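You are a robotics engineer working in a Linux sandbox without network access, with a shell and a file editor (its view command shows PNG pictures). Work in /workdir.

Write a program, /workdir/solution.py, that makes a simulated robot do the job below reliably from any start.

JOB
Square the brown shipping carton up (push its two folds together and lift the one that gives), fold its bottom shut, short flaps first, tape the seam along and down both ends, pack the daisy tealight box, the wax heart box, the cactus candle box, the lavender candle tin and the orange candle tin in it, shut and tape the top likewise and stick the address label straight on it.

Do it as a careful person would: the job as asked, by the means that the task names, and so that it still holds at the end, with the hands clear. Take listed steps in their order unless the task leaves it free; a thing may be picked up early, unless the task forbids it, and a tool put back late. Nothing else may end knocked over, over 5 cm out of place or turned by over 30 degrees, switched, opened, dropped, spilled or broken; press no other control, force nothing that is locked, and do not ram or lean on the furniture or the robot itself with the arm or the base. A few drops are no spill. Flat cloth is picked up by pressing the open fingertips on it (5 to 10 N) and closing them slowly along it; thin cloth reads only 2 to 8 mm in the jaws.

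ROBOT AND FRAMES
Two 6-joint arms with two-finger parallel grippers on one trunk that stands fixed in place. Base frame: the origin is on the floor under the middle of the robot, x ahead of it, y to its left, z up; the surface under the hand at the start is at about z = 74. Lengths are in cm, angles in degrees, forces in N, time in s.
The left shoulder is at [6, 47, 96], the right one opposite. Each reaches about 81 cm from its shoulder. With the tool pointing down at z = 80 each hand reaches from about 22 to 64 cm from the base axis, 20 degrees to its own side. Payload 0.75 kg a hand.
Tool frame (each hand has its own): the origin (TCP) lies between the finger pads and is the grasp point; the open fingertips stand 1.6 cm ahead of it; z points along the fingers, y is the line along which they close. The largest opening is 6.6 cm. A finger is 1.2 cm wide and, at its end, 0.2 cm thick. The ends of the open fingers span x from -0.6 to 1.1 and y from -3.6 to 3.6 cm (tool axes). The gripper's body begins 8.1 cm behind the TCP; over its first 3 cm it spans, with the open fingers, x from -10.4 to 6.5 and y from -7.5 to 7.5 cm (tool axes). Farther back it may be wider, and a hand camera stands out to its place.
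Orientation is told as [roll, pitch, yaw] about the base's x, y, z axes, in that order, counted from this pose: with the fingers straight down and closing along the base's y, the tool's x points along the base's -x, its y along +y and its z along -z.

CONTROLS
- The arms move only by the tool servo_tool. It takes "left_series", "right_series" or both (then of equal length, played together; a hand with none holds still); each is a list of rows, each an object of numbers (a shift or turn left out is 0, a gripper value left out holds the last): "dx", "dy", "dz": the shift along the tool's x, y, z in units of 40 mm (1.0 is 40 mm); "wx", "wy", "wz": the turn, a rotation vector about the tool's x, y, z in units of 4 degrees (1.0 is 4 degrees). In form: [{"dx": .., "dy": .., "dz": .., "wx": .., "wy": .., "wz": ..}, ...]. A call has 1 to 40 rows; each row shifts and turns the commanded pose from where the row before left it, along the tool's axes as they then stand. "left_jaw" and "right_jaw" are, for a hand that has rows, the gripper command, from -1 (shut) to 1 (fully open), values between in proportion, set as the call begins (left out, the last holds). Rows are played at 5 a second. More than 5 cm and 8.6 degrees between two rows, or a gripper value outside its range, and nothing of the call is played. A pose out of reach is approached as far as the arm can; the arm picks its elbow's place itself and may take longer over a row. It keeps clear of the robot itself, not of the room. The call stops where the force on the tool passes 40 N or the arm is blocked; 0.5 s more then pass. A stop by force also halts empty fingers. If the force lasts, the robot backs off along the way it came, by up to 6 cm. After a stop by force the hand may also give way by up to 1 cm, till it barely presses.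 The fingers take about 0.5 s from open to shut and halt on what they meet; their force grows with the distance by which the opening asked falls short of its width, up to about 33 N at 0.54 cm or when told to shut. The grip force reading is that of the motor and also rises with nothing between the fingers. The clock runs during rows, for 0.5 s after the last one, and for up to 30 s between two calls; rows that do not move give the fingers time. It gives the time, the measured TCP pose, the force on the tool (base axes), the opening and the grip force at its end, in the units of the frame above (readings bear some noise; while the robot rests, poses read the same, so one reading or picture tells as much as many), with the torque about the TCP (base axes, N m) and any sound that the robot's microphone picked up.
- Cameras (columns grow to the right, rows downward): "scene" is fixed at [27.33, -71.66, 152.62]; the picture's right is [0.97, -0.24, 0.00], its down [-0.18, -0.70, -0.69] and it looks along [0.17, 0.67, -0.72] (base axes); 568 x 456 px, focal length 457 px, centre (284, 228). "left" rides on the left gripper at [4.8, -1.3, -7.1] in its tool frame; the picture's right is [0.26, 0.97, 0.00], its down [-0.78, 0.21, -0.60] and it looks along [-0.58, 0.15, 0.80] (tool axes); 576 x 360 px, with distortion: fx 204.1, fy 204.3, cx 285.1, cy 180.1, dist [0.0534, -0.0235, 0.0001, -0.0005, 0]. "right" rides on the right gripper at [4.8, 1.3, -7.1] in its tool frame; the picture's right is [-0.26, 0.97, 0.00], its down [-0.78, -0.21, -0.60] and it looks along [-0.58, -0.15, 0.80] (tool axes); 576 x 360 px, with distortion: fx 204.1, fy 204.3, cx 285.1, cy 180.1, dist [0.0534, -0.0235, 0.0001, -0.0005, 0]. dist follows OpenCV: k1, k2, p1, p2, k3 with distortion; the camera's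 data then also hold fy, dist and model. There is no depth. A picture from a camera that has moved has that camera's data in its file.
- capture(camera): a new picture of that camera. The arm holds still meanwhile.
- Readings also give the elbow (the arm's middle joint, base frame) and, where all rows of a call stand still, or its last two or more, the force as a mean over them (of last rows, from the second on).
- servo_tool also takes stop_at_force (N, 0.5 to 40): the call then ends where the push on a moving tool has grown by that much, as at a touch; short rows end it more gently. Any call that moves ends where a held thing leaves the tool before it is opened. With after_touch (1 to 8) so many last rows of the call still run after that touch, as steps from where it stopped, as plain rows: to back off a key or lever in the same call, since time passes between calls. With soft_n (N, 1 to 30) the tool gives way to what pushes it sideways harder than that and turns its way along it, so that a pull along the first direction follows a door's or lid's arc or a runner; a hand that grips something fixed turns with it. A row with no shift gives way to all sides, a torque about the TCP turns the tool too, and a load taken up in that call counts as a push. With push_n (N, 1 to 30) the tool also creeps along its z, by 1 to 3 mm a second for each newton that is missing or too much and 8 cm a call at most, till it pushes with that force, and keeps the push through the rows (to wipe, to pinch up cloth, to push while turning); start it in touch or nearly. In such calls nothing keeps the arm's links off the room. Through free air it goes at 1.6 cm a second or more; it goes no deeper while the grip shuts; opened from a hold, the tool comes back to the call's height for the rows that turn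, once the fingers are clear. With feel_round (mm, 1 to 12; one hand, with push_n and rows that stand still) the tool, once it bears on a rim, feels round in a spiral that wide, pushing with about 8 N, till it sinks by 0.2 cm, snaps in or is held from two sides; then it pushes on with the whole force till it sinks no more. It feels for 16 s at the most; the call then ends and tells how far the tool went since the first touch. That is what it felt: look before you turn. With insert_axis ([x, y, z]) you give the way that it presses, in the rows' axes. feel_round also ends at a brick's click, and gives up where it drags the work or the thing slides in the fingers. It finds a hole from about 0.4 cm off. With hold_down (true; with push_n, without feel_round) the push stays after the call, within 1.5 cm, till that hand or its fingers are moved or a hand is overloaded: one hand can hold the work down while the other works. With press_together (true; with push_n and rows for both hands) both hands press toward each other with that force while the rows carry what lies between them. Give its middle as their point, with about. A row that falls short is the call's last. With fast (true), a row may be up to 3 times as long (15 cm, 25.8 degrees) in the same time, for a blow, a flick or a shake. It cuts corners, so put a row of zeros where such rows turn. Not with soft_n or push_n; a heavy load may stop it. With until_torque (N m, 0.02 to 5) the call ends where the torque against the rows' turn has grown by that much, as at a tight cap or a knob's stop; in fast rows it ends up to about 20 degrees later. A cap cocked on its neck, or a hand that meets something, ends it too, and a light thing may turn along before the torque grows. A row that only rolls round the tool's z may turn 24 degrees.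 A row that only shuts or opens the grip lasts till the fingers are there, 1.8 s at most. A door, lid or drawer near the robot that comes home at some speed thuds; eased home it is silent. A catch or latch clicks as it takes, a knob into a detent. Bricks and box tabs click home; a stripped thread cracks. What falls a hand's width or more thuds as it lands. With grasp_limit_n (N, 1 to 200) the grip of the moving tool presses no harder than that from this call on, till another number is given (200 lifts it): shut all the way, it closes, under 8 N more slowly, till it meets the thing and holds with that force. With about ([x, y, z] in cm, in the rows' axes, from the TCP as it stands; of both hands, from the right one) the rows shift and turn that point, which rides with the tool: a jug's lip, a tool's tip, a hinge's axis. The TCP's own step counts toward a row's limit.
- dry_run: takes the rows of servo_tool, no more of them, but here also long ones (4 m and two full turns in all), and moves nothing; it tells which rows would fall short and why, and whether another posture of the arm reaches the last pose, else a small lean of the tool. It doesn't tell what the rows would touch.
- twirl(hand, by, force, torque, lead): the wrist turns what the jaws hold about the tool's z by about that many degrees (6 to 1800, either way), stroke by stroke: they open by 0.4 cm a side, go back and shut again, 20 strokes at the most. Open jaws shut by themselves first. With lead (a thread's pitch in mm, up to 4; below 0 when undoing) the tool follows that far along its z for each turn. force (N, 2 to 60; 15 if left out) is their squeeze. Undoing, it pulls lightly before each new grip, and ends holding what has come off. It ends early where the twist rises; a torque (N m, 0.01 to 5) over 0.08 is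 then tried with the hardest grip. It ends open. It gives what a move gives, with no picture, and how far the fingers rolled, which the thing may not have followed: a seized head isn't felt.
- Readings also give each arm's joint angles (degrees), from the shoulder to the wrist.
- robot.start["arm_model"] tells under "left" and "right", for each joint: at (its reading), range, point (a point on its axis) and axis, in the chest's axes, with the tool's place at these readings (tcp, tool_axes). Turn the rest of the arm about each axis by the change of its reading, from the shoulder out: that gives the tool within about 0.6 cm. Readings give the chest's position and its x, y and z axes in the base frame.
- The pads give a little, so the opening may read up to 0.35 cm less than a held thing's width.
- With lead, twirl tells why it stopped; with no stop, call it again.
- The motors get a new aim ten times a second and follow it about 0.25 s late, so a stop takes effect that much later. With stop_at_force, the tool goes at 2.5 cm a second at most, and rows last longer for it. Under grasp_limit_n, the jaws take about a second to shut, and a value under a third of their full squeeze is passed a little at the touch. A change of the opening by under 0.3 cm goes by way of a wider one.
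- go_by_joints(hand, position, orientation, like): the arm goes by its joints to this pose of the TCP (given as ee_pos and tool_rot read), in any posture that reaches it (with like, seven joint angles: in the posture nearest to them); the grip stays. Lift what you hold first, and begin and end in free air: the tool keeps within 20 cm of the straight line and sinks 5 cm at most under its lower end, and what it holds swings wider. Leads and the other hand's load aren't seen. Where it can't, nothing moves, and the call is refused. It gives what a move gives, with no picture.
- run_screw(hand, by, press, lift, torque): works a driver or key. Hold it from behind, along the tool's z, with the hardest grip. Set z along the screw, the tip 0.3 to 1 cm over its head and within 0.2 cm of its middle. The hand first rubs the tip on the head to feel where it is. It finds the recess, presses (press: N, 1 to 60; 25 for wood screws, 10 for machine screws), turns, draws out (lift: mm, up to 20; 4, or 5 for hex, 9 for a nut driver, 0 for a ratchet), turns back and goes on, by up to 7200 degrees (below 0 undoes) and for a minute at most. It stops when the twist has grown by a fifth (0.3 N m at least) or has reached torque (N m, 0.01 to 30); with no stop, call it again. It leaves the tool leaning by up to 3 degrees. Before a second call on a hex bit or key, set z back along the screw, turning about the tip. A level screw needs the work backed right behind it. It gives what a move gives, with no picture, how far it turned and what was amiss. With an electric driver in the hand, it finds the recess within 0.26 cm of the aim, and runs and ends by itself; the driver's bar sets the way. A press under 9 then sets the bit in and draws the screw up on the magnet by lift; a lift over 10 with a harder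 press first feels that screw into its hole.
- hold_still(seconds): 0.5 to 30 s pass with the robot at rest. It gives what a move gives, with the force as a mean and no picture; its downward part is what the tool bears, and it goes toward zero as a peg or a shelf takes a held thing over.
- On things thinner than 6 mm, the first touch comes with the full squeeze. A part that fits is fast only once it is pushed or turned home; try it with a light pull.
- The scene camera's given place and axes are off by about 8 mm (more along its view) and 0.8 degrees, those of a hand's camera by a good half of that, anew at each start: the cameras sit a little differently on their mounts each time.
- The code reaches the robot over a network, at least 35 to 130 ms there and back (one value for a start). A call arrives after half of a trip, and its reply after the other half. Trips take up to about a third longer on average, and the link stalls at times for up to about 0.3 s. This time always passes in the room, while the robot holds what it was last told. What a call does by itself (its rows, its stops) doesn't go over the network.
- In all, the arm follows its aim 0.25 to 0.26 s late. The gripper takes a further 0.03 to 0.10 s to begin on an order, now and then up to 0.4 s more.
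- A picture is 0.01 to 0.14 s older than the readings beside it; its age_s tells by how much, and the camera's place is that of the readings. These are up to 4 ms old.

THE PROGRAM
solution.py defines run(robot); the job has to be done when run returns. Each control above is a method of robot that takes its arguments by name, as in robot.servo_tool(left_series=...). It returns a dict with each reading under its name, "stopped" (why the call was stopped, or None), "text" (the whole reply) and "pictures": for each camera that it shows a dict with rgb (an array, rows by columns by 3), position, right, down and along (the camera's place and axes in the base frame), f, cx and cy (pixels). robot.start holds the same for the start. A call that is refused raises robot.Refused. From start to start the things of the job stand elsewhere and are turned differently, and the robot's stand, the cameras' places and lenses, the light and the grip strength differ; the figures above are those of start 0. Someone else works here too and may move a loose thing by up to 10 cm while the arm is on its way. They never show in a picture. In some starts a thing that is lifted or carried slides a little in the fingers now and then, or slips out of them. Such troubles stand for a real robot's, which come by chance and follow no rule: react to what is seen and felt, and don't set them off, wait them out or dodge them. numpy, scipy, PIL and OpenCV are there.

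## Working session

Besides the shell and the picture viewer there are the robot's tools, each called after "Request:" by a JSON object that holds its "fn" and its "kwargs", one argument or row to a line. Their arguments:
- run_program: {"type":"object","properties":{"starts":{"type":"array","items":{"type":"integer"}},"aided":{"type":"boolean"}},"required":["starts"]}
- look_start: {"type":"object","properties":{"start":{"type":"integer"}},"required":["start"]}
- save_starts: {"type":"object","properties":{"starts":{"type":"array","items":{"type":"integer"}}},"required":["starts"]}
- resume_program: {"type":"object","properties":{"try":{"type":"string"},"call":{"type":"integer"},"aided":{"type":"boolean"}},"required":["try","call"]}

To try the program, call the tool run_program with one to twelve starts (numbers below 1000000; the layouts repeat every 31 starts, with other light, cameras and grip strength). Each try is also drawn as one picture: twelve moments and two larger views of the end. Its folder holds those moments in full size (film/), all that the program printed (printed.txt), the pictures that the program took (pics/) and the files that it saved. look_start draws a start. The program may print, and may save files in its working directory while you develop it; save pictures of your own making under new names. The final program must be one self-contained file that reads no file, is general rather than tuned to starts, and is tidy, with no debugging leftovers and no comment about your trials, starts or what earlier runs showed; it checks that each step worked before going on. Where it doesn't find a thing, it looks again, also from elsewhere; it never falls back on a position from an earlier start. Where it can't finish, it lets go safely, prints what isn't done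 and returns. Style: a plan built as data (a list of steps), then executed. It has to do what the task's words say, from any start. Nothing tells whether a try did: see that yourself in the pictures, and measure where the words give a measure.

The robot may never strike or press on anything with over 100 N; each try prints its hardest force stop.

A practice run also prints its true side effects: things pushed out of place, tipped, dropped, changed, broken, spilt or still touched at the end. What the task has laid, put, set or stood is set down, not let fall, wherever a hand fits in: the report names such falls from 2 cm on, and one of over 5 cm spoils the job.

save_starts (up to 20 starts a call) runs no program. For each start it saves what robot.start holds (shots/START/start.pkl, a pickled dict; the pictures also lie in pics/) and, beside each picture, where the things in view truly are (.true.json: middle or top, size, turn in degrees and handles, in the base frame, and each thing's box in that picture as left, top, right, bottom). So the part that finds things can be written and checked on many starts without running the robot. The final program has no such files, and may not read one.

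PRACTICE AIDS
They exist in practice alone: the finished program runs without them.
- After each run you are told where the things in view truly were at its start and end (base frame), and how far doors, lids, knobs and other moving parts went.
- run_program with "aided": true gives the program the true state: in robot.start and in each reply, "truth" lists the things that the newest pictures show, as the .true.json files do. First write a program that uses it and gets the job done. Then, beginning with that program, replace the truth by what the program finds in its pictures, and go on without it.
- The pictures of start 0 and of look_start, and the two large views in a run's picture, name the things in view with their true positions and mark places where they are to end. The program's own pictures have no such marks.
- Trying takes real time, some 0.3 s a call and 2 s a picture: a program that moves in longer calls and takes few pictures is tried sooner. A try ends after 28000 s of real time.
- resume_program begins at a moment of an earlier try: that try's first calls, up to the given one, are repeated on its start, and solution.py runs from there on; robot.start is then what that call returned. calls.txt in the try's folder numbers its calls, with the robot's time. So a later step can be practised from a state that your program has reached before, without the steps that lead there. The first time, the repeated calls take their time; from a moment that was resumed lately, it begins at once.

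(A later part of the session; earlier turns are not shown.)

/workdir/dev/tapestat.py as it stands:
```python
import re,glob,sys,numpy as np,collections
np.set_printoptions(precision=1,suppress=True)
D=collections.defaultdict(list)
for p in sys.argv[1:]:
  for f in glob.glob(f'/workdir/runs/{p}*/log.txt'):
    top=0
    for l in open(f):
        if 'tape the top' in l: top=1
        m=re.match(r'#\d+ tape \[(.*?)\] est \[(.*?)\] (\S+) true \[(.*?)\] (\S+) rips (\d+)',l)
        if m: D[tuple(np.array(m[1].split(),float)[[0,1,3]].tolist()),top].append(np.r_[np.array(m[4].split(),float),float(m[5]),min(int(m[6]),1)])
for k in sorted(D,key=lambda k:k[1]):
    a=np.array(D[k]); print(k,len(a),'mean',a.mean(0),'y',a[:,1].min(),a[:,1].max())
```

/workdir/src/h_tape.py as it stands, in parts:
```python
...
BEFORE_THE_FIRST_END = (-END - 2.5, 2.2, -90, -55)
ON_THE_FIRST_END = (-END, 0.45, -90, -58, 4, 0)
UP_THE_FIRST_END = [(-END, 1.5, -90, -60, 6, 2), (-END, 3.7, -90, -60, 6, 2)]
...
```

```bash
cd /workdir && grep -A16 'mark 584' runs/084_start82/log.txt | cut -c1-200 | grep -E 'tape|in hand'; cat dev/mock3.py; cat tmp/m1.txt tmp/m2.txt | cut -c1-260
```

```text
== mark 584 t=1151.6 cpu=73 next 21: tape the top
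   find tape g [ 40.1 -57.1] 2 [0.1  0.06 0.41] 0.97 1.0
   in hand [-0.38 -0.03 -0.17 -0.09 -5.08 -0.28]
#600 tape ready est [-15.2  -0.5   0.5] -58 true [-14.2   1.1  -0. ] -59 rips 0   d=[ 0.7  0.7 -0. ] dyaw=-0
#601 tape [-12.4   0.4 -90.  -58.    4.    0.    0. ] est [-13.4  -0.7   1.1] -58 true [-12.9   1.1  -0.1] -56 rips 1  
#602 tape [-12.4   2.  -90.  -60.    4.    2.    0. ] est [-13.   -0.7   3.6] -60 true [-12.9   1.9   1.3] -55 rips 1 SNAP 
#603 tape [-11.2   5.2   0.  -22.    7.    2.    0. ] est [-11.9  -1.3   6.8] -20 true [-12.2   1.7   5.8] -18 rips 0  
#604 tape [ -8.6   5.2   0.  -15.    9.    0.7   0. ] est [-11.2  -1.3   6.8] -10 true [-12.1   2.1   5.8] -6 rips 0  
#605 tape [ -8.6   5.2   0.  -15.   10.5   0.7   0. ] est [-8.8 -1.3  6.7] -14 true [-7.   1.5  6.5] -18 rips 1 SNAP 
#608 !!TROUBLE the tape has parted tape_seam/run/stick/roll  d=[ 0.7  0.7 -0. ] dyaw=-0 tilt 90 lW 90 rW 90 B:?,?,?,? T:89,?,79,79
"""plan-only run on the true layouts: python3 dev/mock3.py first-step last-step layouts..."""
import sys,os,json,glob,pickle
exec(open('/workdir/dev/rr.py').read())
L=[]
def log(*a): L.append(' '.join(str(x) for x in a).strip())
def dbg(*a): pass
class M:
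    Refused=KeyError; n=0
    def servo_tool(s,**k):
        b=s.job.body; r=dict(b.reading,text='heard: rip',stopped=None); r['clock']=round(r['clock']+k.get('seconds',0)+.7+max([len(v) for v in k.values() if isinstance(v,list)]+[0])/5,1); s.n+=1
        for a in b.arms:
            r[a.name+'_joint angles']=np.insert(a.q-a.zero_error,2,0)
            if a.name+'_jaw' in k:
                w=a.opening
                if w==0:
                    for t in s.job.standing():
                        if t is not s.job.feeder and np.linalg.norm(t.pose.p-a.pose.p)<(6 if t is s.job.gun else 2): w=2.1 if t is s.job.gun else 2*t.bulk[0].half[1] if 'box' in t.name else 5
                r[a.name+'_grip_width']=w
        return r
    hold_still=servo_tool
def find_thing(v,t,s): return t.pose or job.carton.pose@Pose((0,4,TOP))
def find_carton(v,c): return c
def see_which_way_up(j): j.survey_carton(0,1.2)
def gun_in_hand(j,v): return GUN_HANG
def refine(v,m,s,r=0): return np.zeros(len(s)),np.zeros(len(s)),1
Job.look=lambda *a,**k:[]
def setup(s):
    import re
    for f in sorted(glob.glob('/workdir/runs/*/log.txt'))[::-1]:
        run=f.split('/')[-2]; k=re.search(r'mark (\d+).*next 2:',open(f).read())
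        if k and int(run.split('start')[1])%31==s: break
    job=job_at(run,int(k[1])); m=job.body.robot=M(); m.job=job
    if not hasattr(job,'left_edge'): job.left_edge=max(g.pose.p[1] for g in job.goods)+7
    return job
if __name__=='__main__':
    a,b=int(sys.argv[1]),int(sys.argv[2])
    for s in map(int,sys.argv[3:]):
        job=setup(s); print(f'## {s} edge {job.edge} carton {job.carton.pose.p[:2].round()} {job.carton.pose.yaw:.0f}',flush=True)
        for i,st in enumerate(PLAN[:b+1]):
            if i<2 or st.action.__name__.startswith('check'): continue
            L.clear(); bad=None
            try: st.action(job,*st.arguments)
            except Trouble as e: bad=f'!!{e} {[f.name for f in traceback.extract_tb(e.__traceback__)[1:]]}'
            L[:]=[l for l in L if not l.startswith('packed')]
            if i>=a and L or bad: print(i,' '.join('; '.join(L).split()).replace('. ',' ').replace('.]',']'),bad or '')
            if bad: break
        else: print('done t',job.body.reading['clock'],'calls',job.body.robot.n)
## 0 edge 24.75 carton [ 47. -21.] 108
5 carry [ 40 -17] [(-1.3, 35), (-1.1, 35), (-1.4, 35), (1.0, 25), (0.8, 15), (-0.6, 25)] (0.8, 15) (0.7, 38) 
6 flaps [0.8 0.8 0.8] [-35, -35, -35, -20] [25, 20, 10, 5] 
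7 flaps [1.5 0.9] [-37, -37, -37, -37] [0, 0, 0, 0]; straddle 0.6 63.0 
8 gun tilt [35 5] 0.8; beside 1.7 17.0 
11 carry [ 40 -21] [(-1.6, 30), (-1.2, 35), (-1.8, 30), (1.3, 20), (-0.7, 25), (-0.3, 30), (-0.5, 25), (0.1, 35), (-0.3, 30), (-1.2, 30), (-1.3, 30), (-0.9, 30)] (1.3, 20) (1.3, 39); carry [ 40 -17] [(0.6, 40), (-0.7, 30), (0.4, 40), (-0.3, 40), (-0.7, 40), (-
12 flaps [-0.4 0 0.9] [-42, -35, -33, -33] [-9, -23, -30, -30]; carry [ 40 -21] [(0.6, 40), (-0.7, 30), (0.4, 40), (-0.3, 40), (-0.7, 40), (-0.7, 40)] (0.6, 40) (0.7, 40) 
13 spot [40.25 4 75.2 ] 240 1.4 1.5; grasp left daisy [44 23] 1.4 0; grasp right daisy [40 4] 1.5 17; push daisy [ 2.8 -2.8] [ 6.6 -0.2] 1.3 
14 spot [40.25 4 75.3 ] 240 1.4 1.5; grasp left wax he [34 16] 1.4 0; grasp right wax he [40 4] 1.5 17; push wax he [-2.8 -2.8] [-6.4 -0.2] 1.5 
15 spot [40.25 5.5 76 ] 240 1.4 1.4; grasp left cactus [49 13] 1.3 -10; grasp right cactus [40 6] 1.4 18 
16 grasp right lavend [31 6] 1.5 18 
17 spot [29.75 8.5 75.9 ] 300 1.5 1.5; grasp left orange [59 24] 1.4 10; grasp right orange [30 8] 1.5 14 
18 carry [ 40 -17] [(0.6, 40), (-0.7, 30), (0.4, 40), (-0.3, 40), (-0.7, 40), (-0.7, 40)] (0.6, 40) (1.2, 40) 
19 flaps [0.5 1.5 0.5] [-30, -30, -30, -15] [25, 20, 15, 15] 
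20 flaps [1.5 0.5] [-32, -32, -32, -32] [0, 0, 0, 0]; straddle 0.4 105.0 
21 gun tilt [35 5] 0.8; beside 1.7 6.0 
25 label in hand [0 0 0 0] [0 0 0 0] 1; label in hand [0 0 0 0] [0 0 0 0] 1 
26 label (array([-0 , 4 , 5.22]), np.float64(0.0)) 
done t 1162.4 calls 350
## 1 edge 23.75 carton [ 46. -21.] 108
5 carry [ 40 -17] [(-0.8, 30), (-1.4, 35), (-1.0, 30), (1.1, 25), (1.5, 20), (-0.7, 25)] (1.5, 20) (1.0, 38) 
6 flaps [0.8 0.8 0.8] [-35, -35, -35, -20] [25, 20, 10, 5] 
7 flaps [1.5 0.9] [-37, -37, -37, -37] [0, 0, 0, 0]; straddle 0.6 63.0 
8 gun tilt [35 0] 0.8; beside 1.7 17.0 
11 carry [ 40 -21] [(-1.6, 40), (-1.2, 40), (-1.8, 40), (1.3, 35), (-0.7, 25), (-0.4, 30), (-0.9, 40), (-1.0, 40), (-1.0, 40), (-1.2, 35), (-1.3, 25), (-0.9, 30)] (1.3, 35) (1.3, 39); carry [ 40 -17] [(0.6, 40), (-0.7, 30), (-0.0, 40), (-0.6, 40), (-1.0, 40), 
12 flaps [-0.4 0 0.9] [-42, -35, -33, -33] [-9, -23, -30, -30]; carry [ 40 -21] [(0.6, 40), (-0.7, 30), (-0.0, 40), (-0.6, 40), (-1.0, 40), (-1.0, 40)] (0.6, 40) (1.3, 40) 
13 spot [39.25 5.5 75.2 ] 240 1.4 1.5; grasp left daisy [40 22] 1.3 -10; grasp right daisy [39 6] 1.5 17; push daisy [ 2.8 -2.8] [ 6.6 -0.2] 1.3 
14 spot [39.25 4 75.3 ] 240 1.4 1.5; grasp left wax he [30 24] 1.5 0; grasp right wax he [39 4] 1.5 17; push wax he [-2.8 -2.8] [-6.4 -0.2] 1.5 
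15 grasp right cactus [29 9] 1.4 18 
16 spot [30.25 10 75.9 ] 300 1.5 1.5; grasp left lavend [35 16] 1.5 0; grasp right lavend [30 10] 1.5 18 
17 spot [28.75 8.5 75.9 ] 300 1.5 1.5; grasp left orange [52 24] 1.4 0; grasp right orange [29 8] 1.5 14 
18 carry [ 40 -17] [(0.6, 40), (-0.7, 30), (-0.0, 40), (-0.6, 40), (-1.0, 40), (-1.0, 40)] (0.6, 40) (1.2, 39) 
19 flaps [0.4 1.5 0.4] [-30, -30, -30, -15] [25, 20, 15, 15] 
20 flaps [1.4 0.4] [-32, -32, -32, -32] [0, 0, 0, 0]; straddle 0.4 105.0 
21 gun tilt [35 0] 0.8; beside 1.7 6.0 
25 label in hand [0 0 0 0] [0 0 0 0] 1; label in hand [0 0 0 0] [0 0 0 0] 1 
26 label (array([-0 , 4 , 5.22]), np.float64(0.0)) 
done t 1202.2 calls 367
## 2 edge 24.25 carton [ 41. -25.] 114
5 carry [ 40 -17] [(-0.9, 30), (-1.5, 35), (-1.0, 30), (0.6, 25), (1.5, 20), (-0.7, 25)] (1.5, 20) (1.0, 38) 
6 flaps [-0.1 0.8 -0.1] [-35, -35, -35, -15] [25, 20, 10, 5] 
7 flaps [1.5 0.9] [-37, -37, -37, -37] [0, 0, 0, 0]; straddle 0.6 63.0 
8 gun tilt [35 10] 0.8; beside 1.7 17.0 
11 carry [ 40 -21] [(-1.7, 30), (-1.2, 35), (-1.7, 40), (1.3, 20), (-0.6, 25), (-0.3, 30), (-0.9, 25), (-0.6, 35), (-0.5, 40), (-1.2, 30), (-1.4, 30), (-1.0, 30)] (1.3, 20) (1.3, 39); carry [ 40 -17] [(0.5, 40), (-0.6, 30), (-0.3, 40), (-0.9, 30), (-0.6, 30), 
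12 flaps [-0.4 0 0.9] [-42, -35, -33, -33] [-9, -23, -30, -30]; carry [ 40 -21] [(0.5, 40), (-0.6, 30), (-0.3, 40), (-0.9, 30), (-0.6, 30), (-0.5, 40)] (0.5, 40) (0.5, 38) 
13 spot [38.25 4.5 75.2 ] 240 1.4 1.5; grasp left daisy [39 12] 1.4 0; grasp right daisy [38 4] 1.5 17; push daisy [ 2.8 -2.8] [ 6.6 -0.2] 1.3 
14 spot [38.25 4.5 75.3 ] 240 1.4 1.5; grasp left wax he [30 15] 1.5 0; grasp right wax he [38 4] 1.5 17; push wax he [-2.8 -2.8] [-6.4 -0.2] 1.5 
15 grasp right cactus [29 6] 1.4 18 
16 spot [29.25 9 75.9 ] 300 1.5 1.5; grasp left lavend [48 6] 1.5 10; grasp right lavend [29 9] 1.5 18 
17 spot [29.25 7.5 75.9 ] 300 1.5 1.5; grasp left orange [47 18] 1.5 0; grasp right orange [29 8] 1.5 14 
18 carry [ 40 -17] [(0.5, 40), (-0.6, 30), (-0.3, 40), (-0.9, 30), (-0.6, 30), (-0.5, 40)] (0.5, 40) (1.1, 39) 
19 flaps [0.7 1.5 0.7] [-30, -30, -30, -15] [25, 20, 15, 15] 
20 flaps [1.5 0.5] [-32, -32, -32, -32] [0, 0, 0, 0]; straddle 0.4 105.0 
21 gun tilt [35 10] 0.8; beside 1.7 6.0 
25 label in hand [0 0 0 0] [0 0 0 0] 1; label in hand [0 0 0 0] [0 0 0 0] 1 
26 label (array([0 , 4 , 5.22]), np.float64(0.0)) 
done t 1148.8 calls 357
## 3 edge 29.5 carton [ 52. -11.] 101
5 carry [ 40 -17] [(-1.5, 35), (-1.0, 35), (-0.9, 35), (1.1, 25), (0.5, 15), (-0.3, 25)] (1.1, 25) (1.2, 39) 
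6 flaps [-0.1 0.8 -0.1] [-35, -35, -35, -15] [25, 20, 10, 5] 
7 flaps [1.5 0.9] [-37, -37, -37, -37] [0, 0, 0, 0]; straddle 0.6 63.0 
8 gun tilt [35 5] 0.8; beside 1.7 17.0 
11 carry [ 40 -21] [(-1.6, 40), (-1.1, 35), (-1.8, 40), (1.4, 30), (-0.7, 25), (-0.0, 30), (-0.6, 40), (-0.6, 35), (-0.1, 40), (-1.3, 30), (-1.3, 30), (-0.9, 30)] (1.4, 30) (1.3, 39); carry [ 40 -17] [(0.8, 40), (-0.7, 30), (0.6, 40), (-0.6, 40), (-0.6, 40), (
12 flaps [-0.4 0 0.9] [-42, -35, -33, -33] [-9, -23, -30, -30]; carry [ 40 -21] [(0.8, 40), (-0.7, 30), (0.6, 40), (-0.6, 40), (-0.6, 40), (-0.7, 40)] (0.8, 40) (1.1, 39) 
13 spot [34.5 5.5 75.2] 270 1.4 1.4; grasp left daisy [50 28] 1.5 0; grasp right daisy [34 6] 1.4 17; push daisy [ 2.8 -2.8] [ 6.6 -0.2] 1.3 
14 spot [34.5 7 75.3] 270 1.4 1.4; grasp left wax he [37 28] 1.4 0; grasp right wax he [34 7] 1.4 17; push wax he [-2.8 -2.8] [-6.4 -0.2] 1.5 
15 spot [39 5.5 76 ] 315 1.5 1.5; grasp left cactus [41 15] 1.4 0; grasp right cactus [39 6] 1.5 18 
16 spot [34.5 7 75.9] 300 1.5 1.5; grasp left lavend [53 18] 1.5 0; grasp right lavend [34 7] 1.5 18 
17 spot [39 2.5 75.9] 315 1.5 1.5; grasp left orange [64 31] 1.5 20; grasp right orange [39 2] 1.5 14 
18 carry [ 40 -17] [(0.8, 40), (-0.7, 30), (0.6, 40), (-0.6, 40), (-0.6, 40), (-0.7, 40)] (0.8, 40) (1.1, 39) 
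19 flaps [0.7 1.5 0.7] [-30, -30, -30, -15] [25, 20, 15, 15] 
20 flaps [1.5 0.5] [-32, -32, -32, -32] [0, 0, 0, 0]; straddle 0.4 105.0 
21 gun tilt [35 5] 0.8; beside 1.7 6.0 
25 label in hand [0 0 0 0] [0 0 0 0] 1; label in hand [0 0 0 0] [0 0 0 0] 1 
26 label (array([-0 , 4 , 5.22]), np.float64(0.0)) 
done t 1214.2 calls 370
## 4 edge 24.5 carton [ 41. -17.] 90
5 carry [ 40 -17] [(-1.3, 30), (-1.7, 35), (-0.4, 35), (1.1, 25), (1.5, 20), (-0.4, 25)] (1.5, 20) (0.7, 38) 
6 flaps [0.8 0.8 0.8] [-35, -35, -35, -20] [25, 20, 10, 5] 
7 flaps [1.5 0.9] [-37, -37, -37, -37] [0, 0, 0, 0]; straddle 0.6 63.0 
8 gun tilt [35 0] 0.8; beside 1.7 17.0 
11 carry [ 40 -21] [(-1.6, 40), (-1.1, 40), (-1.8, 40), (-0.1, 35), (-0.6, 30), (-0.1, 35), (-0.6, 40), (-1.0, 40), (-1.0, 40), (-1.3, 35), (-1.3, 30), (-0.9, 35)] (-0.1, 35) (1.0, 38); carry [ 40 -17] [(0.7, 40), (-0.6, 35), (0.4, 40), (-0.6, 40), (-1.0, 40),
12 flaps [-0.4 0 0.9] [-42, -35, -33, -33] [-9, -23, -30, -30]; carry [ 40 -21] [(0.7, 40), (-0.6, 35), (0.4, 40), (-0.6, 40), (-1.0, 40), (-1.0, 40)] (0.7, 40) (1.2, 39) 
13 spot [29.5 3.35 75.2 ] 270 1.4 1.4; grasp left daisy [45 24] 1.5 10; grasp right daisy [30 3] 1.4 17; push daisy [ 2.8 -2.8] [ 6.6 -0.2] 1.3 
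14 spot [29.5 7.85 75.3 ] 270 1.4 1.4; grasp left wax he [34 24] 1.5 0; grasp right wax he [30 8] 1.4 17; push wax he [-2.8 -2.8] [-6.4 -0.2] 1.5 
15 spot [38.5 4.85 76 ] 315 1.5 1.5; grasp left cactus [54 29] 1.5 0; grasp right cactus [38 5] 1.5 18 
16 spot [29.5 9.35 75.9 ] 300 1.5 1.5; grasp left lavend [45 11] 1.5 0; grasp right lavend [30 9] 1.5 18 
17 spot [31 6.35 75.9 ] 300 1.5 1.5; grasp left orange [62 27] 1.5 20; grasp right orange [31 6] 1.5 14 
18 carry [ 40 -17] [(0.7, 40), (-0.6, 35), (0.4, 40), (-0.6, 40), (-1.0, 40), (-1.0, 40)] (0.7, 40) (1.2, 39) 
19 flaps [0.4 1.5 0.4] [-30, -30, -30, -15] [25, 20, 15, 15] 
20 flaps [1.5 0.4] [-38, -32, -32, -32] [0, 0, 0, 0]; straddle 0.4 105.0 
21 gun tilt [35 0] 0.8; beside 1.7 6.0 
25 label in hand [0 0 0 0] [0 0 0 0] 1; label in hand [0 0 0 0] [0 0 0 0] 1 
26 label (array([-0 , 4 , 5.22]), np.float64(0.0)) 
done t 1219.5 calls 377
## 5 edge 29.25 carton [ 48. -20.] 85
5 carry [ 40 -17] [(-0.7, 30), (-1.4, 35), (-1.1, 30), (1.1, 20), (1.5, 20), (-0.3, 25)] (1.5, 20) (1.4, 38) 
6 flaps [0.8 0.8 0.8] [-35, -35, -35, -20] [25, 20, 10, 5] 
7 flaps [1.5 0.9] [-37, -37, -37, -37] [0, 0, 0, 0]; straddle 0.6 63.0 
8 gun tilt [35 0] 0.8; beside 1.7 17.0 
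11 carry [ 40 -21] [(-1.5, 40), (-1.1, 40), (-1.8, 40), (1.5, 20), (-0.8, 25), (0.0, 25), (-0.6, 40), (-0.5, 40), (-1.0, 40), (-1.4, 30), (-1.2, 30), (-0.8, 30)] (1.5, 20) (1.5, 39); carry [ 40 -17] [(0.8, 40), (-0.8, 30), (0.5, 40), (-0.6, 40), (-0.5, 40), (-
12 flaps [-0.4 0 0.9] [-42, -35, -33, -33] [-9, -23, -30, -30]; carry [ 40 -21] [(0.8, 40), (-0.8, 30), (0.5, 40), (-0.6, 40), (-0.5, 40), (-1.0, 40)] (0.8, 40) (1.2, 39) 
13 spot [34.25 2.51 75.2 ] 240 1.4 1.5; grasp left daisy [51 18] 0.4 0; grasp right daisy [34 3] 1.5 17; push daisy [ 2.8 -2.8] [ 6.6 -0.2] 1.2 
14 spot [34.25 2.51 75.3 ] 240 1.4 1.5; grasp left wax he [39 20] 1.4 0; grasp right wax he [34 3] 1.5 17; push wax he [-2.8 -2.8] [-6.4 -0.2] 1.5 
15 spot [40.25 4.01 76 ] 315 1.5 1.5; grasp left cactus [40 11] 1.4 0; grasp right cactus [40 4] 1.5 18 
16 spot [41.75 4.01 75.9 ] 315 1.5 1.5; grasp left lavend [58 21] 1.5 10; grasp right lavend [42 4] 1.5 18 
17 spot [40.25 2.51 75.9 ] 345 1.3 1.5; grasp left orange [68 22] 1.5 40; grasp right orange [40 3] 1.5 14 
18 carry [ 40 -17] [(0.8, 40), (-0.8, 30), (0.5, 40), (-0.6, 40), (-0.5, 40), (-1.0, 40)] (0.8, 40) (1.2, 39) 
19 flaps [0.5 1.5 0.5] [-30, -30, -30, -15] [25, 20, 15, 15] 
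20 flaps [1.4 0.4] [-32, -32, -32, -32] [0, 0, 0, 0]; straddle 0.4 105.0 
21 gun tilt [35 0] 0.8; beside 1.7 6.0 
25 label in hand [0 0 0 0] [0 0 0 0] 1; label in hand [0 0 0 0] [0 0 0 0] 1 
26 label (array([-0 , 4 , 5.22]), np.float64(0.0)) 
done t 1229.2 calls 378
## 6 edge 24.0 carton [ 41. -22.] 94
5 carry [ 40 -17] [(-1.0, 30), (-1.5, 35), (-0.8, 30), (1.1, 20), (1.5, 20), (-0.2, 25)] (1.1, 20) (0.7, 38) 
6 flaps [0.8 0.8 0.8] [-35, -35, -35, -20] [25, 20, 10, 5] 
7 flaps [1.5 0.9] [-37, -37, -37, -37] [0, 0, 0, 0]; straddle 0.6 63.0 
8 gun tilt [30 0] 0.8; beside 1.7 17.0 
11 carry [ 40 -21] [(-1.6, 40), (-1.1, 40), (-1.9, 40), (1.0, 35), (-0.8, 30), (0.1, 35), (-0.6, 40), (-1.0, 40), (-1.0, 40), (-1.3, 35), (-1.2, 30), (-0.8, 35)] (1.0, 35) (1.4, 39); carry [ 40 -17] [(0.8, 40), (-0.8, 30), (0.6, 40), (-0.7, 40), (-1.0, 40), (-
12 flaps [-0.4 0 0.9] [-42, -35, -33, -33] [-9, -23, -30, -30]; carry [ 40 -21] [(0.8, 40), (-0.8, 30), (0.6, 40), (-0.7, 40), (-1.0, 40), (-1.0, 40)] (0.8, 40) (1.1, 39) 
13 spot [29 7.11 75.2 ] 270 1.5 1.4; grasp left daisy [46 22] 1.4 0; grasp right daisy [29 7] 1.4 17; push daisy [ 2.8 -2.8] [ 6.6 -0.2] 1.3 
14 spot [29 7.11 75.3 ] 270 1.5 1.4; grasp left wax he [34 19] 1.3 0; grasp right wax he [29 7] 1.4 17; push wax he [-2.8 -2.8] [-6.4 -0.2] 1.5 
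< truncated lines 181-430 >
...d [61 17] 1.5 20; grasp right lavend [42 3] 1.5 18 
17 spot [29.5 9.25 75.9 ] 300 1.5 1.5; grasp left orange [51 15] 1.5 0; grasp right orange [30 9] 1.5 14 
18 carry [ 40 -17] [(0.7, 40), (-0.7, 30), (0.6, 40), (0.7, 30), (0.7, 30), (0.4, 40)] (0.7, 30) (1.2, 39) 
19 flaps [0.5 1.5 0.5] [-30, -30, -30, -15] [25, 20, 15, 15] 
20 flaps [1.5 0.4] [-32, -32, -32, -32] [0, 0, 0, 0]; straddle 0.4 105.0 
21 gun tilt [35 0] 0.8; beside 1.7 6.0 
25 label in hand [0 0 0 0] [0 0 0 0] 1; label in hand [0 0 0 0] [0 0 0 0] 1 
26 label (array([-0 , 4 , 5.22]), np.float64(0.0)) 
done t 1238.9 calls 378
## 22 edge 24.5 carton [42. -9.] 89
5 carry [ 40 -17] [(-1.1, 30), (-1.7, 35), (-0.7, 35), (1.1, 25), (1.5, 25), (-0.7, 25)] (1.1, 25) (1.1, 38) 
6 flaps [0.8 0.8 0.8] [-35, -35, -35, -20] [25, 20, 10, 5] 
7 flaps [1.5 0.9] [-37, -37, -37, -37] [0, 0, 0, 0]; straddle 0.6 63.0 
8 gun tilt [35 0] 0.8; beside 1.7 17.0 
11 carry [ 40 -21] [(-1.6, 30), (-1.2, 35), (-1.8, 35), (0.6, 30), (-0.7, 30), (-0.2, 30), (-0.9, 30), (0.2, 35), (-0.2, 35), (-1.2, 30), (-1.3, 30), (-0.9, 30)] (0.6, 30) (1.3, 39); carry [ 40 -17] [(0.6, 40), (-0.7, 35), (-0.1, 40), (-0.6, 40), (-1.0, 40), (
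12 flaps [-0.4 0 0.9] [-42, -35, -33, -33] [-9, -23, -30, -30]; carry [ 40 -21] [(0.6, 40), (-0.7, 35), (-0.1, 40), (-0.6, 40), (-1.0, 40), (-1.0, 40)] (0.6, 40) (1.3, 40) 
13 spot [29.5 8.75 75.2 ] 270 1.4 1.4; grasp left daisy [42 30] 0.5 0; grasp right daisy [30 9] 1.4 17; push daisy [ 2.8 -2.8] [ 6.6 -0.2] 1.3 
14 spot [29.5 8.75 75.3 ] 270 1.4 1.4; grasp left wax he [32 28] 1.5 0; grasp right wax he [30 9] 1.4 17; push wax he [-2.8 -2.8] [-6.4 -0.2] 1.5 
15 spot [40 4.25 76 ] 315 1.5 1.5; grasp left cactus [50 28] 1.5 0; grasp right cactus [40 4] 1.5 18 
16 spot [29.5 10.25 75.9 ] 300 1.5 1.5; grasp left lavend [44 18] 1.5 0; grasp right lavend [30 10] 1.5 18 
17 spot [29.5 8.75 75.9 ] 300 1.5 1.5; grasp left orange [61 30] 1.5 10; grasp right orange [30 9] 1.5 14 
18 carry [ 40 -17] [(0.6, 40), (-0.7, 35), (-0.1, 40), (-0.6, 40), (-1.0, 40), (-1.0, 40)] (0.6, 40) (1.3, 40) 
19 flaps [0.4 1.5 0.4] [-30, -30, -30, -15] [25, 20, 15, 15] 
20 flaps [1.5 0.4] [-32, -32, -32, -32] [0, 0, 0, 0]; straddle 0.4 105.0 
21 gun tilt [35 0] 0.8; beside 1.7 6.0 
25 label in hand [0 0 0 0] [0 0 0 0] 1; label in hand [0 0 0 0] [0 0 0 0] 1 
26 label (array([0 , 4 , 5.22]), np.float64(0.0)) 
done t 1223.3 calls 377
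## 23 edge 19.75 carton [ 36. -24.] 105
5 carry [ 40 -17] [(-1.1, 30), (-1.6, 35), (-0.8, 30), (0.9, 25), (1.2, 30), (-0.8, 25)] (0.9, 25) (1.2, 38) 
6 flaps [0.8 0.8 0.8] [-35, -35, -35, -20] [25, 20, 10, 5] 
7 flaps [1.5 0.9] [-37, -37, -37, -37] [0, 0, 0, 0]; straddle 0.6 63.0 
8 gun tilt [10 10] 0.8; beside 1.7 17.0 
11 carry [ 40 -21] [(-1.7, 40), (-1.2, 40), (-1.7, 40), (0.9, 30), (-0.6, 35), (-0.5, 25), (-0.6, 40), (-1.0, 40), (-1.0, 40), (-1.2, 30), (-1.4, 35), (-1.0, 25)] (0.9, 30) (1.3, 39); carry [ 40 -17] [(0.5, 40), (-0.6, 30), (-0.1, 40), (-0.6, 40), (-1.0, 40), 
12 flaps [-0.4 0 0.9] [-42, -35, -33, -33] [-9, -23, -30, -30]; carry [ 40 -21] [(0.5, 40), (-0.6, 30), (-0.1, 40), (-0.6, 40), (-1.0, 40), (-1.0, 40)] (0.5, 40) (0.5, 38) 
13 spot [39.75 0 75.2 ] 345 0.7 1.2; grasp left daisy [37 14] 1.2 10; grasp right daisy [40 0] 1.2 17; push daisy [ 2.8 -2.8] [ 6.6 -0.2] 1.3 
14 spot [38.25 0 75.3 ] 150 0.7 0.8; grasp left wax he [29 19] 1.4 0; grasp right wax he [38 0] 0.8 17; push wax he [-2.8 -2.8] [-6.4 -0.2] 1.5 
15 grasp right cactus [31 4] 1.5 18 
16 spot [30.75 6 75.9 ] 300 1.5 1.5; grasp left lavend [61 18] 1.4 20; grasp right lavend [31 6] 1.5 18 
17 spot [29.25 9 75.9 ] 300 1.5 1.5; grasp left orange [52 20] 1.5 0; grasp right orange [29 9] 1.5 14 
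18 carry [ 40 -17] [(0.5, 40), (-0.6, 30), (-0.1, 40), (-0.6, 40), (-1.0, 40), (-1.0, 40)] (0.5, 40) (1.3, 40) 
19 flaps [0.6 1.5 0.6] [-30, -30, -30, -15] [25, 20, 15, 15] 
20 flaps [1.5 0.4] [-32, -32, -32, -32] [0, 0, 0, 0]; straddle 0.4 105.0 
21 gun tilt [10 10] 0.8; beside 1.7 16.0 
25 label in hand [0 0 0 0] [0 0 0 0] 1; label in hand [0 0 0 0] [0 0 0 0] 1 
26 label (array([0 , 4 , 5.22]), np.float64(0.0)) 
done t 1209.6 calls 366
## 24 edge 29.5 carton [ 44. -15.] 90
5 carry [ 40 -17] [(-0.7, 30), (-1.3, 35), (-1.2, 30), (1.1, 25), (1.4, 20), (-0.8, 25)] (1.4, 20) (0.7, 38) 
6 flaps [0.1 0.8 0.1] [-35, -35, -35, -15] [25, 20, 10, 5] 
7 flaps [1.5 0.9] [-37, -37, -37, -37] [0, 0, 0, 0]; straddle 0.6 63.0 
8 gun tilt [ 15 -15] 0.8; beside 1.7 17.0 
11 carry [ 40 -21] [(-1.7, 40), (-1.2, 40), (-1.8, 40), (1.3, 30), (-0.6, 25), (-0.5, 30), (-0.1, 40), (-0.1, 40), (-0.3, 40), (-1.2, 30), (-1.4, 25), (-1.0, 30)] (1.3, 30) (1.2, 39); carry [ 40 -17] [(0.5, 40), (-0.6, 30), (-0.2, 40), (-0.7, 40), (-0.5, 40), 
12 flaps [-0.4 0 0.9] [-42, -35, -30, -29] [-9, -23, -30, -30]; carry [ 40 -21] [(0.5, 40), (-0.6, 30), (-0.2, 40), (-0.7, 40), (-0.5, 40), (-0.7, 40)] (0.5, 40) (1.2, 40) 
13 spot [39 3.75 75.2 ] 240 1.4 1.5; grasp left daisy [51 31] 1.5 0; grasp right daisy [39 4] 1.5 17; push daisy [ 2.8 -2.8] [ 6.6 -0.2] 1.3 
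14 spot [34.5 3.75 75.3 ] 240 1.4 1.5; grasp left wax he [38 27] 1.5 0; grasp right wax he [34 4] 1.5 17; push wax he [-2.8 -2.8] [-6.4 -0.2] 1.5 
15 spot [39 5.25 76 ] 315 1.5 1.5; grasp left cactus [35 13] 1.4 0; grasp right cactus [39 5] 1.5 18 
16 spot [42 3.75 75.9 ] 315 1.5 1.5; grasp left lavend [62 31] 1.5 10; grasp right lavend [42 4] 1.5 18 
17 spot [40.5 2.25 75.9 ] 345 1.3 1.5; grasp left orange [73 30] 1.5 40; grasp right orange [40 2] 1.5 14 
18 carry [ 40 -17] [(0.5, 40), (-0.6, 30), (-0.2, 40), (-0.7, 40), (-0.5, 40), (-0.7, 40)] (0.5, 40) (1.2, 40) 
19 flaps [0.7 1.5 0.8] [-30, -30, -30, -15] [25, 20, 15, 15] 
20 flaps [1.5 0.4] [-32, -32, -32, -32] [0, 0, 0, 0]; straddle 0.4 105.0 
21 gun tilt [ 15 -15] 0.8; beside 1.7 6.0 
25 label in hand [0 0 0 0] [0 0 0 0] 1; label in hand [0 0 0 0] [0 0 0 0] 1 
26 label (array([-0 , 4 , 5.22]), np.float64(0.0)) 
done t 1188.8 calls 369
## 25 edge 24.75 carton [ 40. -22.] 90
5 carry [ 40 -17] [(-1.1, 30), (-1.7, 35), (-0.7, 30), (1.1, 25), (1.5, 20), (-0.1, 25)] (1.5, 20) (0.8, 38) 
6 flaps [-0.1 0.8 -0.1] [-35, -35, -35, -15] [25, 20, 10, 5] 
7 flaps [1.5 0.9] [-37, -37, -37, -37] [0, 0, 0, 0]; straddle 0.6 63.0 
8 gun tilt [ 35 -15] 0.7; beside 1.7 17.0 
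11 carry [ 40 -21] [(-1.6, 40), (-1.1, 30), (-1.9, 40), (1.5, 20), (-0.8, 25), (0.2, 25), (-1.0, 25), (-0.5, 35), (0.2, 40), (-1.3, 30), (-1.2, 30), (-0.8, 30)] (1.5, 20) (1.5, 39); carry [ 40 -17] [(0.4, 35), (-0.8, 30), (0.2, 35), (-0.5, 30), (-0.5, 30), (-0
12 flaps [-0.4 0 0.9] [-42, -35, -33, -33] [-9, -23, -30, -30]; carry [ 40 -21] [(0.4, 35), (-0.8, 30), (0.2, 35), (-0.5, 30), (-0.5, 30), (-0.4, 40)] (0.4, 35) (1.2, 39) 
13 spot [29.75 3.75 75.2 ] 270 1.5 1.4; grasp left daisy [45 23] 1.4 0; grasp right daisy [30 4] 1.4 17; push daisy [ 2.8 -2.8] [ 6.6 -0.2] 1.3 
14 spot [29.75 5.25 75.3 ] 270 1.4 1.4; grasp left wax he [37 26] 1.4 0; grasp right wax he [30 5] 1.4 17; push wax he [-2.8 -2.8] [-6.4 -0.2] 1.5 
15 spot [35.75 5.25 76 ] 315 1.5 1.5; grasp left cactus [33 14] 1.4 0; grasp right cactus [36 5] 1.5 18 
16 spot [29.75 9.75 75.9 ] 300 1.5 1.5; grasp left lavend [44 10] 1.5 0; grasp right lavend [30 10] 1.5 18 
17 spot [29.75 8.25 75.9 ] 300 1.5 1.5; grasp left orange [58 26] 1.5 0; grasp right orange [30 8] 1.5 14 
18 carry [ 40 -17] [(0.4, 35), (-0.8, 30), (0.2, 35), (-0.5, 30), (-0.5, 30), (-0.4, 40)] (0.4, 35) (1.2, 39) 
19 flaps [0.7 1.5 0.7] [-30, -30, -30, -15] [25, 20, 15, 15] 
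20 flaps [1.5 0.7] [-32, -32, -32, -32] [0, 0, 0, 0]; straddle 0.4 105.0 
21 gun tilt [ 35 -15] 0.7; beside 1.7 6.0 
25 label in hand [0 0 0 0] [0 0 0 0] 1; label in hand [0 0 0 0] [0 0 0 0] 1 
26 label (array([0 , 4 , 5.22]), np.float64(0.0)) 
done t 1193.7 calls 370
## 26 edge 30.0 carton [ 44. -23.] 80
5 carry [ 40 -17] [(-0.9, 30), (-1.5, 35), (-0.6, 30), (1.1, 20), (1.5, 20), (-0.3, 30)] (1.1, 20) (1.2, 38) 
6 flaps [0.8 0.8 0.8] [-35, -35, -35, -20] [25, 20, 10, 5] 
7 flaps [1.5 0.9] [-37, -37, -37, -37] [0, 0, 0, 0]; straddle 0.6 63.0 
8 gun tilt [35 0] 0.8; beside 1.7 17.0 
11 carry [ 40 -21] [(-1.6, 40), (-1.1, 40), (-1.8, 40), (1.0, 35), (-0.7, 30), (-0.0, 35), (-0.6, 40), (-1.0, 40), (-1.0, 40), (-1.3, 35), (-1.3, 30), (-0.9, 35)] (1.0, 35) (1.4, 39); carry [ 40 -17] [(0.8, 40), (-0.7, 30), (0.6, 40), (-0.6, 40), (-1.0, 40), (
12 flaps [-0.4 0 0.9] [-42, -35, -33, -33] [-9, -23, -30, -30]; carry [ 40 -21] [(0.8, 40), (-0.7, 30), (0.6, 40), (-0.6, 40), (-1.0, 40), (-1.0, 40)] (0.8, 40) (1.4, 40) 
13 spot [42.5 3 75.2] 45 0.8 0.9; grasp left daisy [48 16] -0.1 0; grasp right daisy [42 3] 0.9 17; push daisy [ 2.8 -2.8] [ 6.6 -0.2] 1.3 
14 spot [42.5 3 75.3] 45 0.8 1.0; grasp left wax he [42 18] 1.4 0; grasp right wax he [42 3] 1.0 17; push wax he [-2.8 -2.8] [-6.4 -0.2] 1.5 
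15 grasp right cactus [35 6] 1.4 18 
16 spot [39.5 4.5 75.9] 315 1.5 1.5; grasp left lavend [58 18] 1.5 10; grasp right lavend [40 4] 1.5 18 
17 spot [36.5 1.5 75.9] 285 1.4 1.5; grasp left orange [66 19] 1.5 30; grasp right orange [36 2] 1.5 7 
18 carry [ 40 -17] [(0.8, 40), (-0.7, 30), (0.6, 40), (-0.6, 40), (-1.0, 40), (-1.0, 40)] (0.8, 40) (1.2, 39) 
19 flaps [0.5 1.5 0.5] [-30, -30, -30, -15] [25, 20, 15, 15] 
20 flaps [1.5 0.5] [-32, -32, -32, -32] [0, 0, 0, 0]; straddle 0.4 105.0 
21 gun tilt [35 0] 0.8; beside 1.7 6.0 
25 label in hand [0 0 0 0] [0 0 0 0] 1; label in hand [0 0 0 0] [0 0 0 0] 1 
26 label (array([-0 , 4 , 5.22]), np.float64(0.0)) 
done t 1154.2 calls 360
## 27 edge 24.75 carton [ 42. -19.] 109
5 carry [ 40 -17] [(-0.8, 30), (-1.5, 35), (-1.0, 30), (1.1, 25), (1.5, 20), (-0.8, 25)] (1.5, 20) (1.4, 39) 
6 flaps [0.7 0.8 0.7] [-35, -35, -35, -20] [25, 20, 10, 5] 
7 flaps [1.5 0.9] [-37, -37, -37, -37] [0, 0, 0, 0]; straddle 0.6 63.0 
8 gun tilt [35 10] 0.8; beside 1.7 17.0 
11 carry [ 40 -21] [(-1.7, 40), (-1.2, 40), (-1.7, 40), (-0.1, 35), (-0.5, 30), (-0.5, 35), (-0.6, 40), (-1.0, 40), (-1.0, 40), (-1.2, 35), (-1.4, 30), (-1.0, 35)] (-0.1, 35) (1.2, 39); carry [ 40 -17] [(0.5, 40), (-0.5, 30), (-0.1, 40), (-0.6, 40), (-1.0, 40)
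12 flaps [-0.4 0 0.9] [-42, -35, -33, -33] [-9, -23, -30, -30]; carry [ 40 -21] [(0.5, 40), (-0.5, 30), (-0.1, 40), (-0.6, 40), (-1.0, 40), (-1.0, 40)] (0.5, 40) (1.3, 40) 
13 spot [29.75 3.75 75.2 ] 270 1.4 1.4; grasp left daisy [40 20] 1.4 10; grasp right daisy [30 4] 1.4 17; push daisy [ 2.8 -2.8] [ 6.6 -0.2] 1.3 
14 spot [29.75 -0.75 75.3 ] 270 1.4 1.4; grasp left wax he [64 25] 0.8 20; grasp right wax he [30 -1] 1.4 17; push wax he [-2.8 -2.8] [-6.4 -0.2] 1.5 
15 spot [32.75 3.75 76 ] 315 1.5 1.5; grasp left cactus [48 25] 1.4 0; grasp right cactus [33 4] 1.5 18 
16 spot [29.75 9.75 75.9 ] 300 1.5 1.5; grasp left lavend [41 9] 1.4 0; grasp right lavend [30 10] 1.5 18 
17 spot [29.75 8.25 75.9 ] 300 1.5 1.5; grasp left orange [31 25] 1.5 0; grasp right orange [30 8] 1.5 14 
18 carry [ 40 -17] [(0.5, 40), (-0.5, 30), (-0.1, 40), (-0.6, 40), (-1.0, 40), (-1.0, 40)] (0.5, 40) (1.1, 39) 
19 flaps [0.2 1.5 0.2] [-30, -30, -30, -15] [25, 20, 15, 15] 
20 flaps [1.4 0.5] [-32, -32, -32, -32] [0, 0, 0, 0]; straddle 0.4 105.0 
21 gun tilt [35 10] 0.8; beside 1.7 6.0 
25 label in hand [0 0 0 0] [0 0 0 0] 1; label in hand [0 0 0 0] [0 0 0 0] 1 
26 label (array([-0 , 4 , 5.22]), np.float64(0.0)) 
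done t 1215.4 calls 379
## 28 edge 24.25 carton [ 48. -22.] 88
5 carry [ 40 -17] [(-0.9, 30), (-1.5, 35), (-0.9, 30), (1.1, 20), (1.5, 20), (-0.2, 25)] (1.5, 20) (1.1, 38) 
6 flaps [0.7 0.8 0.7] [-35, -35, -35, -20] [25, 20, 10, 5] 
7 flaps [1.5 0.9] [-37, -37, -37, -37] [0, 0, 0, 0]; straddle 0.6 63.0 
8 gun tilt [35 0] 0.8; beside 1.7 17.0 
11 carry [ 40 -21] [(-1.5, 40), (-1.0, 40), (-1.8, 40), (1.1, 20), (-0.8, 25), (0.1, 25), (-1.1, 40), (-1.0, 40), (-1.0, 40), (-1.4, 30), (-1.2, 30), (-0.8, 30)] (1.1, 20) (1.0, 38); carry [ 40 -17] [(0.8, 40), (-0.8, 30), (0.3, 35), (-0.6, 40), (-1.0, 40), (-
12 flaps [-0.4 0 0.9] [-42, -35, -33, -33] [-9, -23, -30, -30]; carry [ 40 -21] [(0.8, 40), (-0.8, 30), (0.3, 35), (-0.6, 40), (-1.0, 40), (-1.0, 40)] (0.8, 40) (0.8, 38) 
13 spot [41.25 5.25 75.2 ] 240 1.4 1.4; grasp left daisy [40 18] 1.4 0; grasp right daisy [41 5] 1.4 17; push daisy [ 2.8 -2.8] [ 6.6 -0.2] 1.2 
14 spot [41.25 3.75 75.3 ] 30 1.4 1.4; grasp left wax he [31 17] 1.4 0; grasp right wax he [41 4] 1.4 17; push wax he [-2.8 -2.8] [-6.4 -0.2] 1.5 
15 grasp right cactus [32 6] 1.4 18 
16 spot [29.25 11.25 75.9 ] 300 1.5 1.5; grasp left lavend [59 22] 1.5 10; grasp right lavend [29 11] 1.5 18 
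17 spot [29.25 9.75 75.9 ] 300 1.5 1.5; grasp left orange [50 23] 1.5 0; grasp right orange [29 10] 1.5 14 
18 carry [ 40 -17] [(0.8, 40), (-0.8, 30), (0.3, 35), (-0.6, 40), (-1.0, 40), (-1.0, 40)] (0.8, 40) (1.2, 39) 
19 flaps [0.3 1.5 0.3] [-30, -30, -30, -15] [25, 20, 15, 15] 
20 flaps [1.5 0.4] [-38, -32, -32, -32] [0, 0, 0, 0]; straddle 0.4 105.0 
21 gun tilt [35 0] 0.8; beside 1.7 6.0 
25 label in hand [0 0 0 0] [0 0 0 0] 1; label in hand [0 0 0 0] [0 0 0 0] 1 
26 label (array([-0 , 4 , 5.22]), np.float64(0.0)) 
done t 1202.0 calls 368
## 29 edge 29.75 carton [ 46. -22.] 107
5 carry [ 40 -17] [(-1.2, 35), (-1.2, 35), (-1.5, 35), (1.1, 25), (1.3, 20), (-0.7, 25)] (1.3, 20) (0.7, 38) 
6 flaps [0.8 0.8 0.8] [-35, -35, -35, -20] [25, 20, 10, 5] 
7 flaps [1.5 0.9] [-37, -37, -37, -37] [0, 0, 0, 0]; straddle 0.6 63.0 
8 gun tilt [25 0] 0.8; beside 1.7 17.0 
11 carry [ 40 -21] [(-1.7, 30), (-1.2, 35), (-1.8, 30), (1.2, 20), (-0.6, 25), (-0.2, 30), (-0.8, 30), (0.4, 35), (-0.2, 30), (-1.2, 30), (-1.4, 25), (-0.9, 30)] (1.2, 20) (1.3, 39); carry [ 40 -17] [(0.5, 40), (-0.6, 30), (0.1, 40), (1.2, 30), (1.0, 30), (-0.
12 flaps [-0.4 0 0.9] [-42, -35, -33, -33] [-9, -23, -30, -30]; carry [ 40 -21] [(0.5, 40), (-0.6, 30), (0.1, 40), (1.2, 30), (1.0, 30), (-0.1, 40)] (1.2, 30) (1.1, 39) 
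13 spot [34.75 6 75.2 ] 270 1.4 1.4; grasp left daisy [52 18] 1.5 0; grasp right daisy [35 6] 1.4 17; push daisy [ 2.8 -2.8] [ 6.6 -0.2] 1.3 
14 spot [34.75 7.5 75.3 ] 270 1.4 1.4; grasp left wax he [35 18] 1.5 0; grasp right wax he [35 8] 1.4 17; push wax he [-2.8 -2.8] [-6.4 -0.2] 1.5 
15 spot [40.75 4.5 76 ] 315 1.5 1.5; grasp left cactus [46 9] 1.4 0; grasp right cactus [41 4] 1.5 18 
16 spot [40.75 4.5 75.9 ] 315 1.5 1.5; grasp left lavend [54 9] 1.5 20; grasp right lavend [41 4] 1.5 18 
17 spot [40.75 3 75.9 ] 330 1.4 1.5; grasp left orange [65 19] 1.5 30; grasp right orange [41 3] 1.5 14 
18 carry [ 40 -17] [(0.5, 40), (-0.6, 30), (0.1, 40), (1.2, 30), (1.0, 30), (-0.1, 40)] (1.2, 30) (1.1, 39) 
19 flaps [0.5 1.5 0.5] [-30, -30, -30, -15] [25, 20, 15, 15] 
20 flaps [1.5 0.4] [-32, -32, -32, -32] [0, 0, 0, 0]; straddle 0.4 105.0 
21 gun tilt [25 0] 0.8; beside 1.7 6.0 
25 label in hand [0 0 0 0] [0 0 0 0] 1; label in hand [0 0 0 0] [0 0 0 0] 1 
26 label (array([-0 , 4 , 5.22]), np.float64(0.0)) 
done t 1215.6 calls 372
## 30 edge 29.0 carton [ 49. -22.] 90
```

```bash
cd /workdir && grep -h '!!' tmp/m1.txt tmp/m2.txt | cut -c1-200; grep -c done tmp/m1.txt tmp/m2.txt; sed -i 's/; cat tmp\/m1.txt tmp\/m2.txt/; grep -h "!!" tmp\/m1.txt tmp\/m2.txt; grep -c done tmp\/m1.txt tmp\/m2.txt/' dev/m34; python3 dev/tapestat.py 082 084 | cut -c1-170
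```

```text
tmp/m1.txt:15
tmp/m2.txt:14
((-12.4, 0.4, -58.0), 0) 18 mean [-13.4  -0.1   0.9 -57.1   1. ] y -0.6 0.6
((-12.4, 2.0, -60.0), 0) 18 mean [-13.2   0.1   2.3 -58.1   0.5] y -0.5 0.7
((-11.2, 5.2, -22.0), 0) 18 mean [-10.3  -0.6   6.5 -23.4   1. ] y -1.3 0.4
((-8.6, 5.2, -15.0), 0) 16 mean [ -8.4  -0.3   6.4 -15.6   1. ] y -1.2 0.9
((-5.3, 5.2, -15.0), 0) 16 mean [ -5.1  -0.2   6.5 -15.5   1. ] y -1.4 0.9
((-2.0, 5.2, -15.0), 0) 16 mean [ -1.8  -0.2   6.5 -15.5   1. ] y -1.2 0.9
((1.2, 5.2, -15.0), 0) 16 mean [  1.5  -0.2   6.5 -15.7   1. ] y -1.3 0.8
((4.4, 5.2, -15.0), 0) 16 mean [  4.7  -0.1   6.5 -15.9   1. ] y -1.0 0.8
((7.6, 5.2, -15.0), 0) 16 mean [  7.8  -0.1   6.5 -15.8   1. ] y -0.9 0.8
((10.6, 5.2, -15.0), 0) 16 mean [ 10.9  -0.1   6.5 -15.8   1. ] y -1.0 1.1
((12.6, 1.9, 66.0), 0) 15 mean [14.  -1.   1.8 63.7  0.2] y -1.8 0.2
((12.4, 1.9, 66.0), 0) 15 mean [13.7 -0.5  1.1 62.7  0.9] y -1.4 1.0
((12.4, 1.2, 65.0), 0) 15 mean [13.7 -0.3  0.5 60.2  0.4] y -1.3 1.1
((12.4, 1.2, 50.0), 0) 15 mean [13.9 -0.4  0.5 45.2  0. ] y -1.4 1.4
((12.4, 1.2, 42.0), 0) 14 mean [13.9 -0.5  0.7 37.9  0. ] y -1.5 0.3
((12.4, 1.2, 38.0), 0) 4 mean [14.4 -0.1  0.6 32.8  0. ] y -1.3 0.5
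((12.4, 1.2, 34.0), 0) 1 mean [14.8  0.3  0.2 28.   0. ] y 0.3 0.3
((12.4, 2.2, 66.0), 0) 1 mean [13.9 -1.4  1.6 61.   0. ] y -1.4 -1.4
((12.4, 2.5, 66.0), 0) 1 mean [13.9 -2.9  1.5 60.   0. ] y -2.9 -2.9
((12.4, 2.8, 66.0), 0) 1 mean [13.9  0.   1.8 60.   1. ] y 0.0 0.0
((10.6, 5.2, -40.0), 0) 2 mean [ 11.2  -0.4   6.6 -40.5   0. ] y -0.6 -0.2
((10.6, 5.2, -48.0), 0) 2 mean [ 11.   -0.7   8.2 -48.    0. ] y -1.0 -0.4
((10.6, 5.2, -52.0), 0) 2 mean [ 10.8  -0.7   8.9 -52.    0. ] y -0.9 -0.5
((10.6, 5.2, -56.0), 0) 2 mean [ 10.5  -0.9   9.8 -56.    0. ] y -1.1 -0.7
((10.6, 5.2, -60.0), 0) 2 mean [ 10.1  -0.7  10.8 -61.    0. ] y -0.7 -0.7
((-12.4, 0.4, -58.0), 1) 17 mean [-13.4   0.    0.8 -56.9   1. ] y -0.9 1.2
((-12.4, 2.0, -60.0), 1) 17 mean [-13.4   0.4   2.4 -57.5   0.6] y -0.7 1.9
((-11.2, 5.2, -22.0), 1) 17 mean [-10.7  -0.2   6.4 -22.5   0.9] y -1.7 1.7
((-8.6, 5.2, -15.0), 1) 19 mean [ -9.    0.1   6.3 -14.1   0.8] y -1.3 2.1
((-5.3, 5.2, -15.0), 1) 15 mean [ -5.    0.    6.4 -15.7   1. ] y -1.0 1.1
((-2.0, 5.2, -15.0), 1) 16 mean [ -1.7   0.1   6.4 -15.9   0.9] y -1.2 1.5
((1.2, 5.2, -15.0), 1) 15 mean [  1.5   0.1   6.4 -15.9   1. ] y -0.9 1.0
((4.4, 5.2, -15.0), 1) 15 mean [  4.7   0.1   6.4 -16.    1. ] y -0.9 1.0
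((7.6, 5.2, -15.0), 1) 15 mean [  7.8   0.2   6.4 -15.9   1. ] y -1.0 1.2
((10.6, 5.2, -15.0), 1) 15 mean [ 10.8   0.3   6.4 -15.9   1. ] y -0.9 1.4
((12.6, 1.9, 66.0), 1) 15 mean [13.9 -0.8  1.7 63.6  0.1] y -2.3 -0.1
((12.4, 1.9, 66.0), 1) 15 mean [13.7 -0.1  1.  62.3  0.9] y -1.7 2.3
((12.4, 2.2, 66.0), 1) 2 mean [14.2  1.9  0.8 58.5  0. ] y 1.6 2.1
((12.4, 2.5, 66.0), 1) 2 mean [14.4  0.7  1.1 57.5  1. ] y 0.5 0.9
((12.4, 1.2, 65.0), 1) 15 mean [13.8 -0.1  0.3 59.5  0.4] y -1.6 1.7
((12.4, 1.2, 50.0), 1) 14 mean [13.9 -0.1  0.4 44.9  0.1] y -1.6 1.8
((12.4, 1.2, 42.0), 1) 11 mean [14.  -0.4  0.7 37.5  0. ] y -1.5 1.3
```

```bash
cd /workdir && sed -i 's/ON_THE_FIRST_END = (-END, 0.45,/ON_THE_FIRST_END = (-END, 0.6,/' src/h_tape.py && dev/b UNTIL=9 STOP_ON_TROUBLE=1 "RESUME='084_start72',146"; grep -h '!!' tmp/m1.txt tmp/m2.txt | cut -c1-200; grep -c done tmp/m1.txt tmp/m2.txt
```

```text
tmp/m1.txt:15
tmp/m2.txt:14
```

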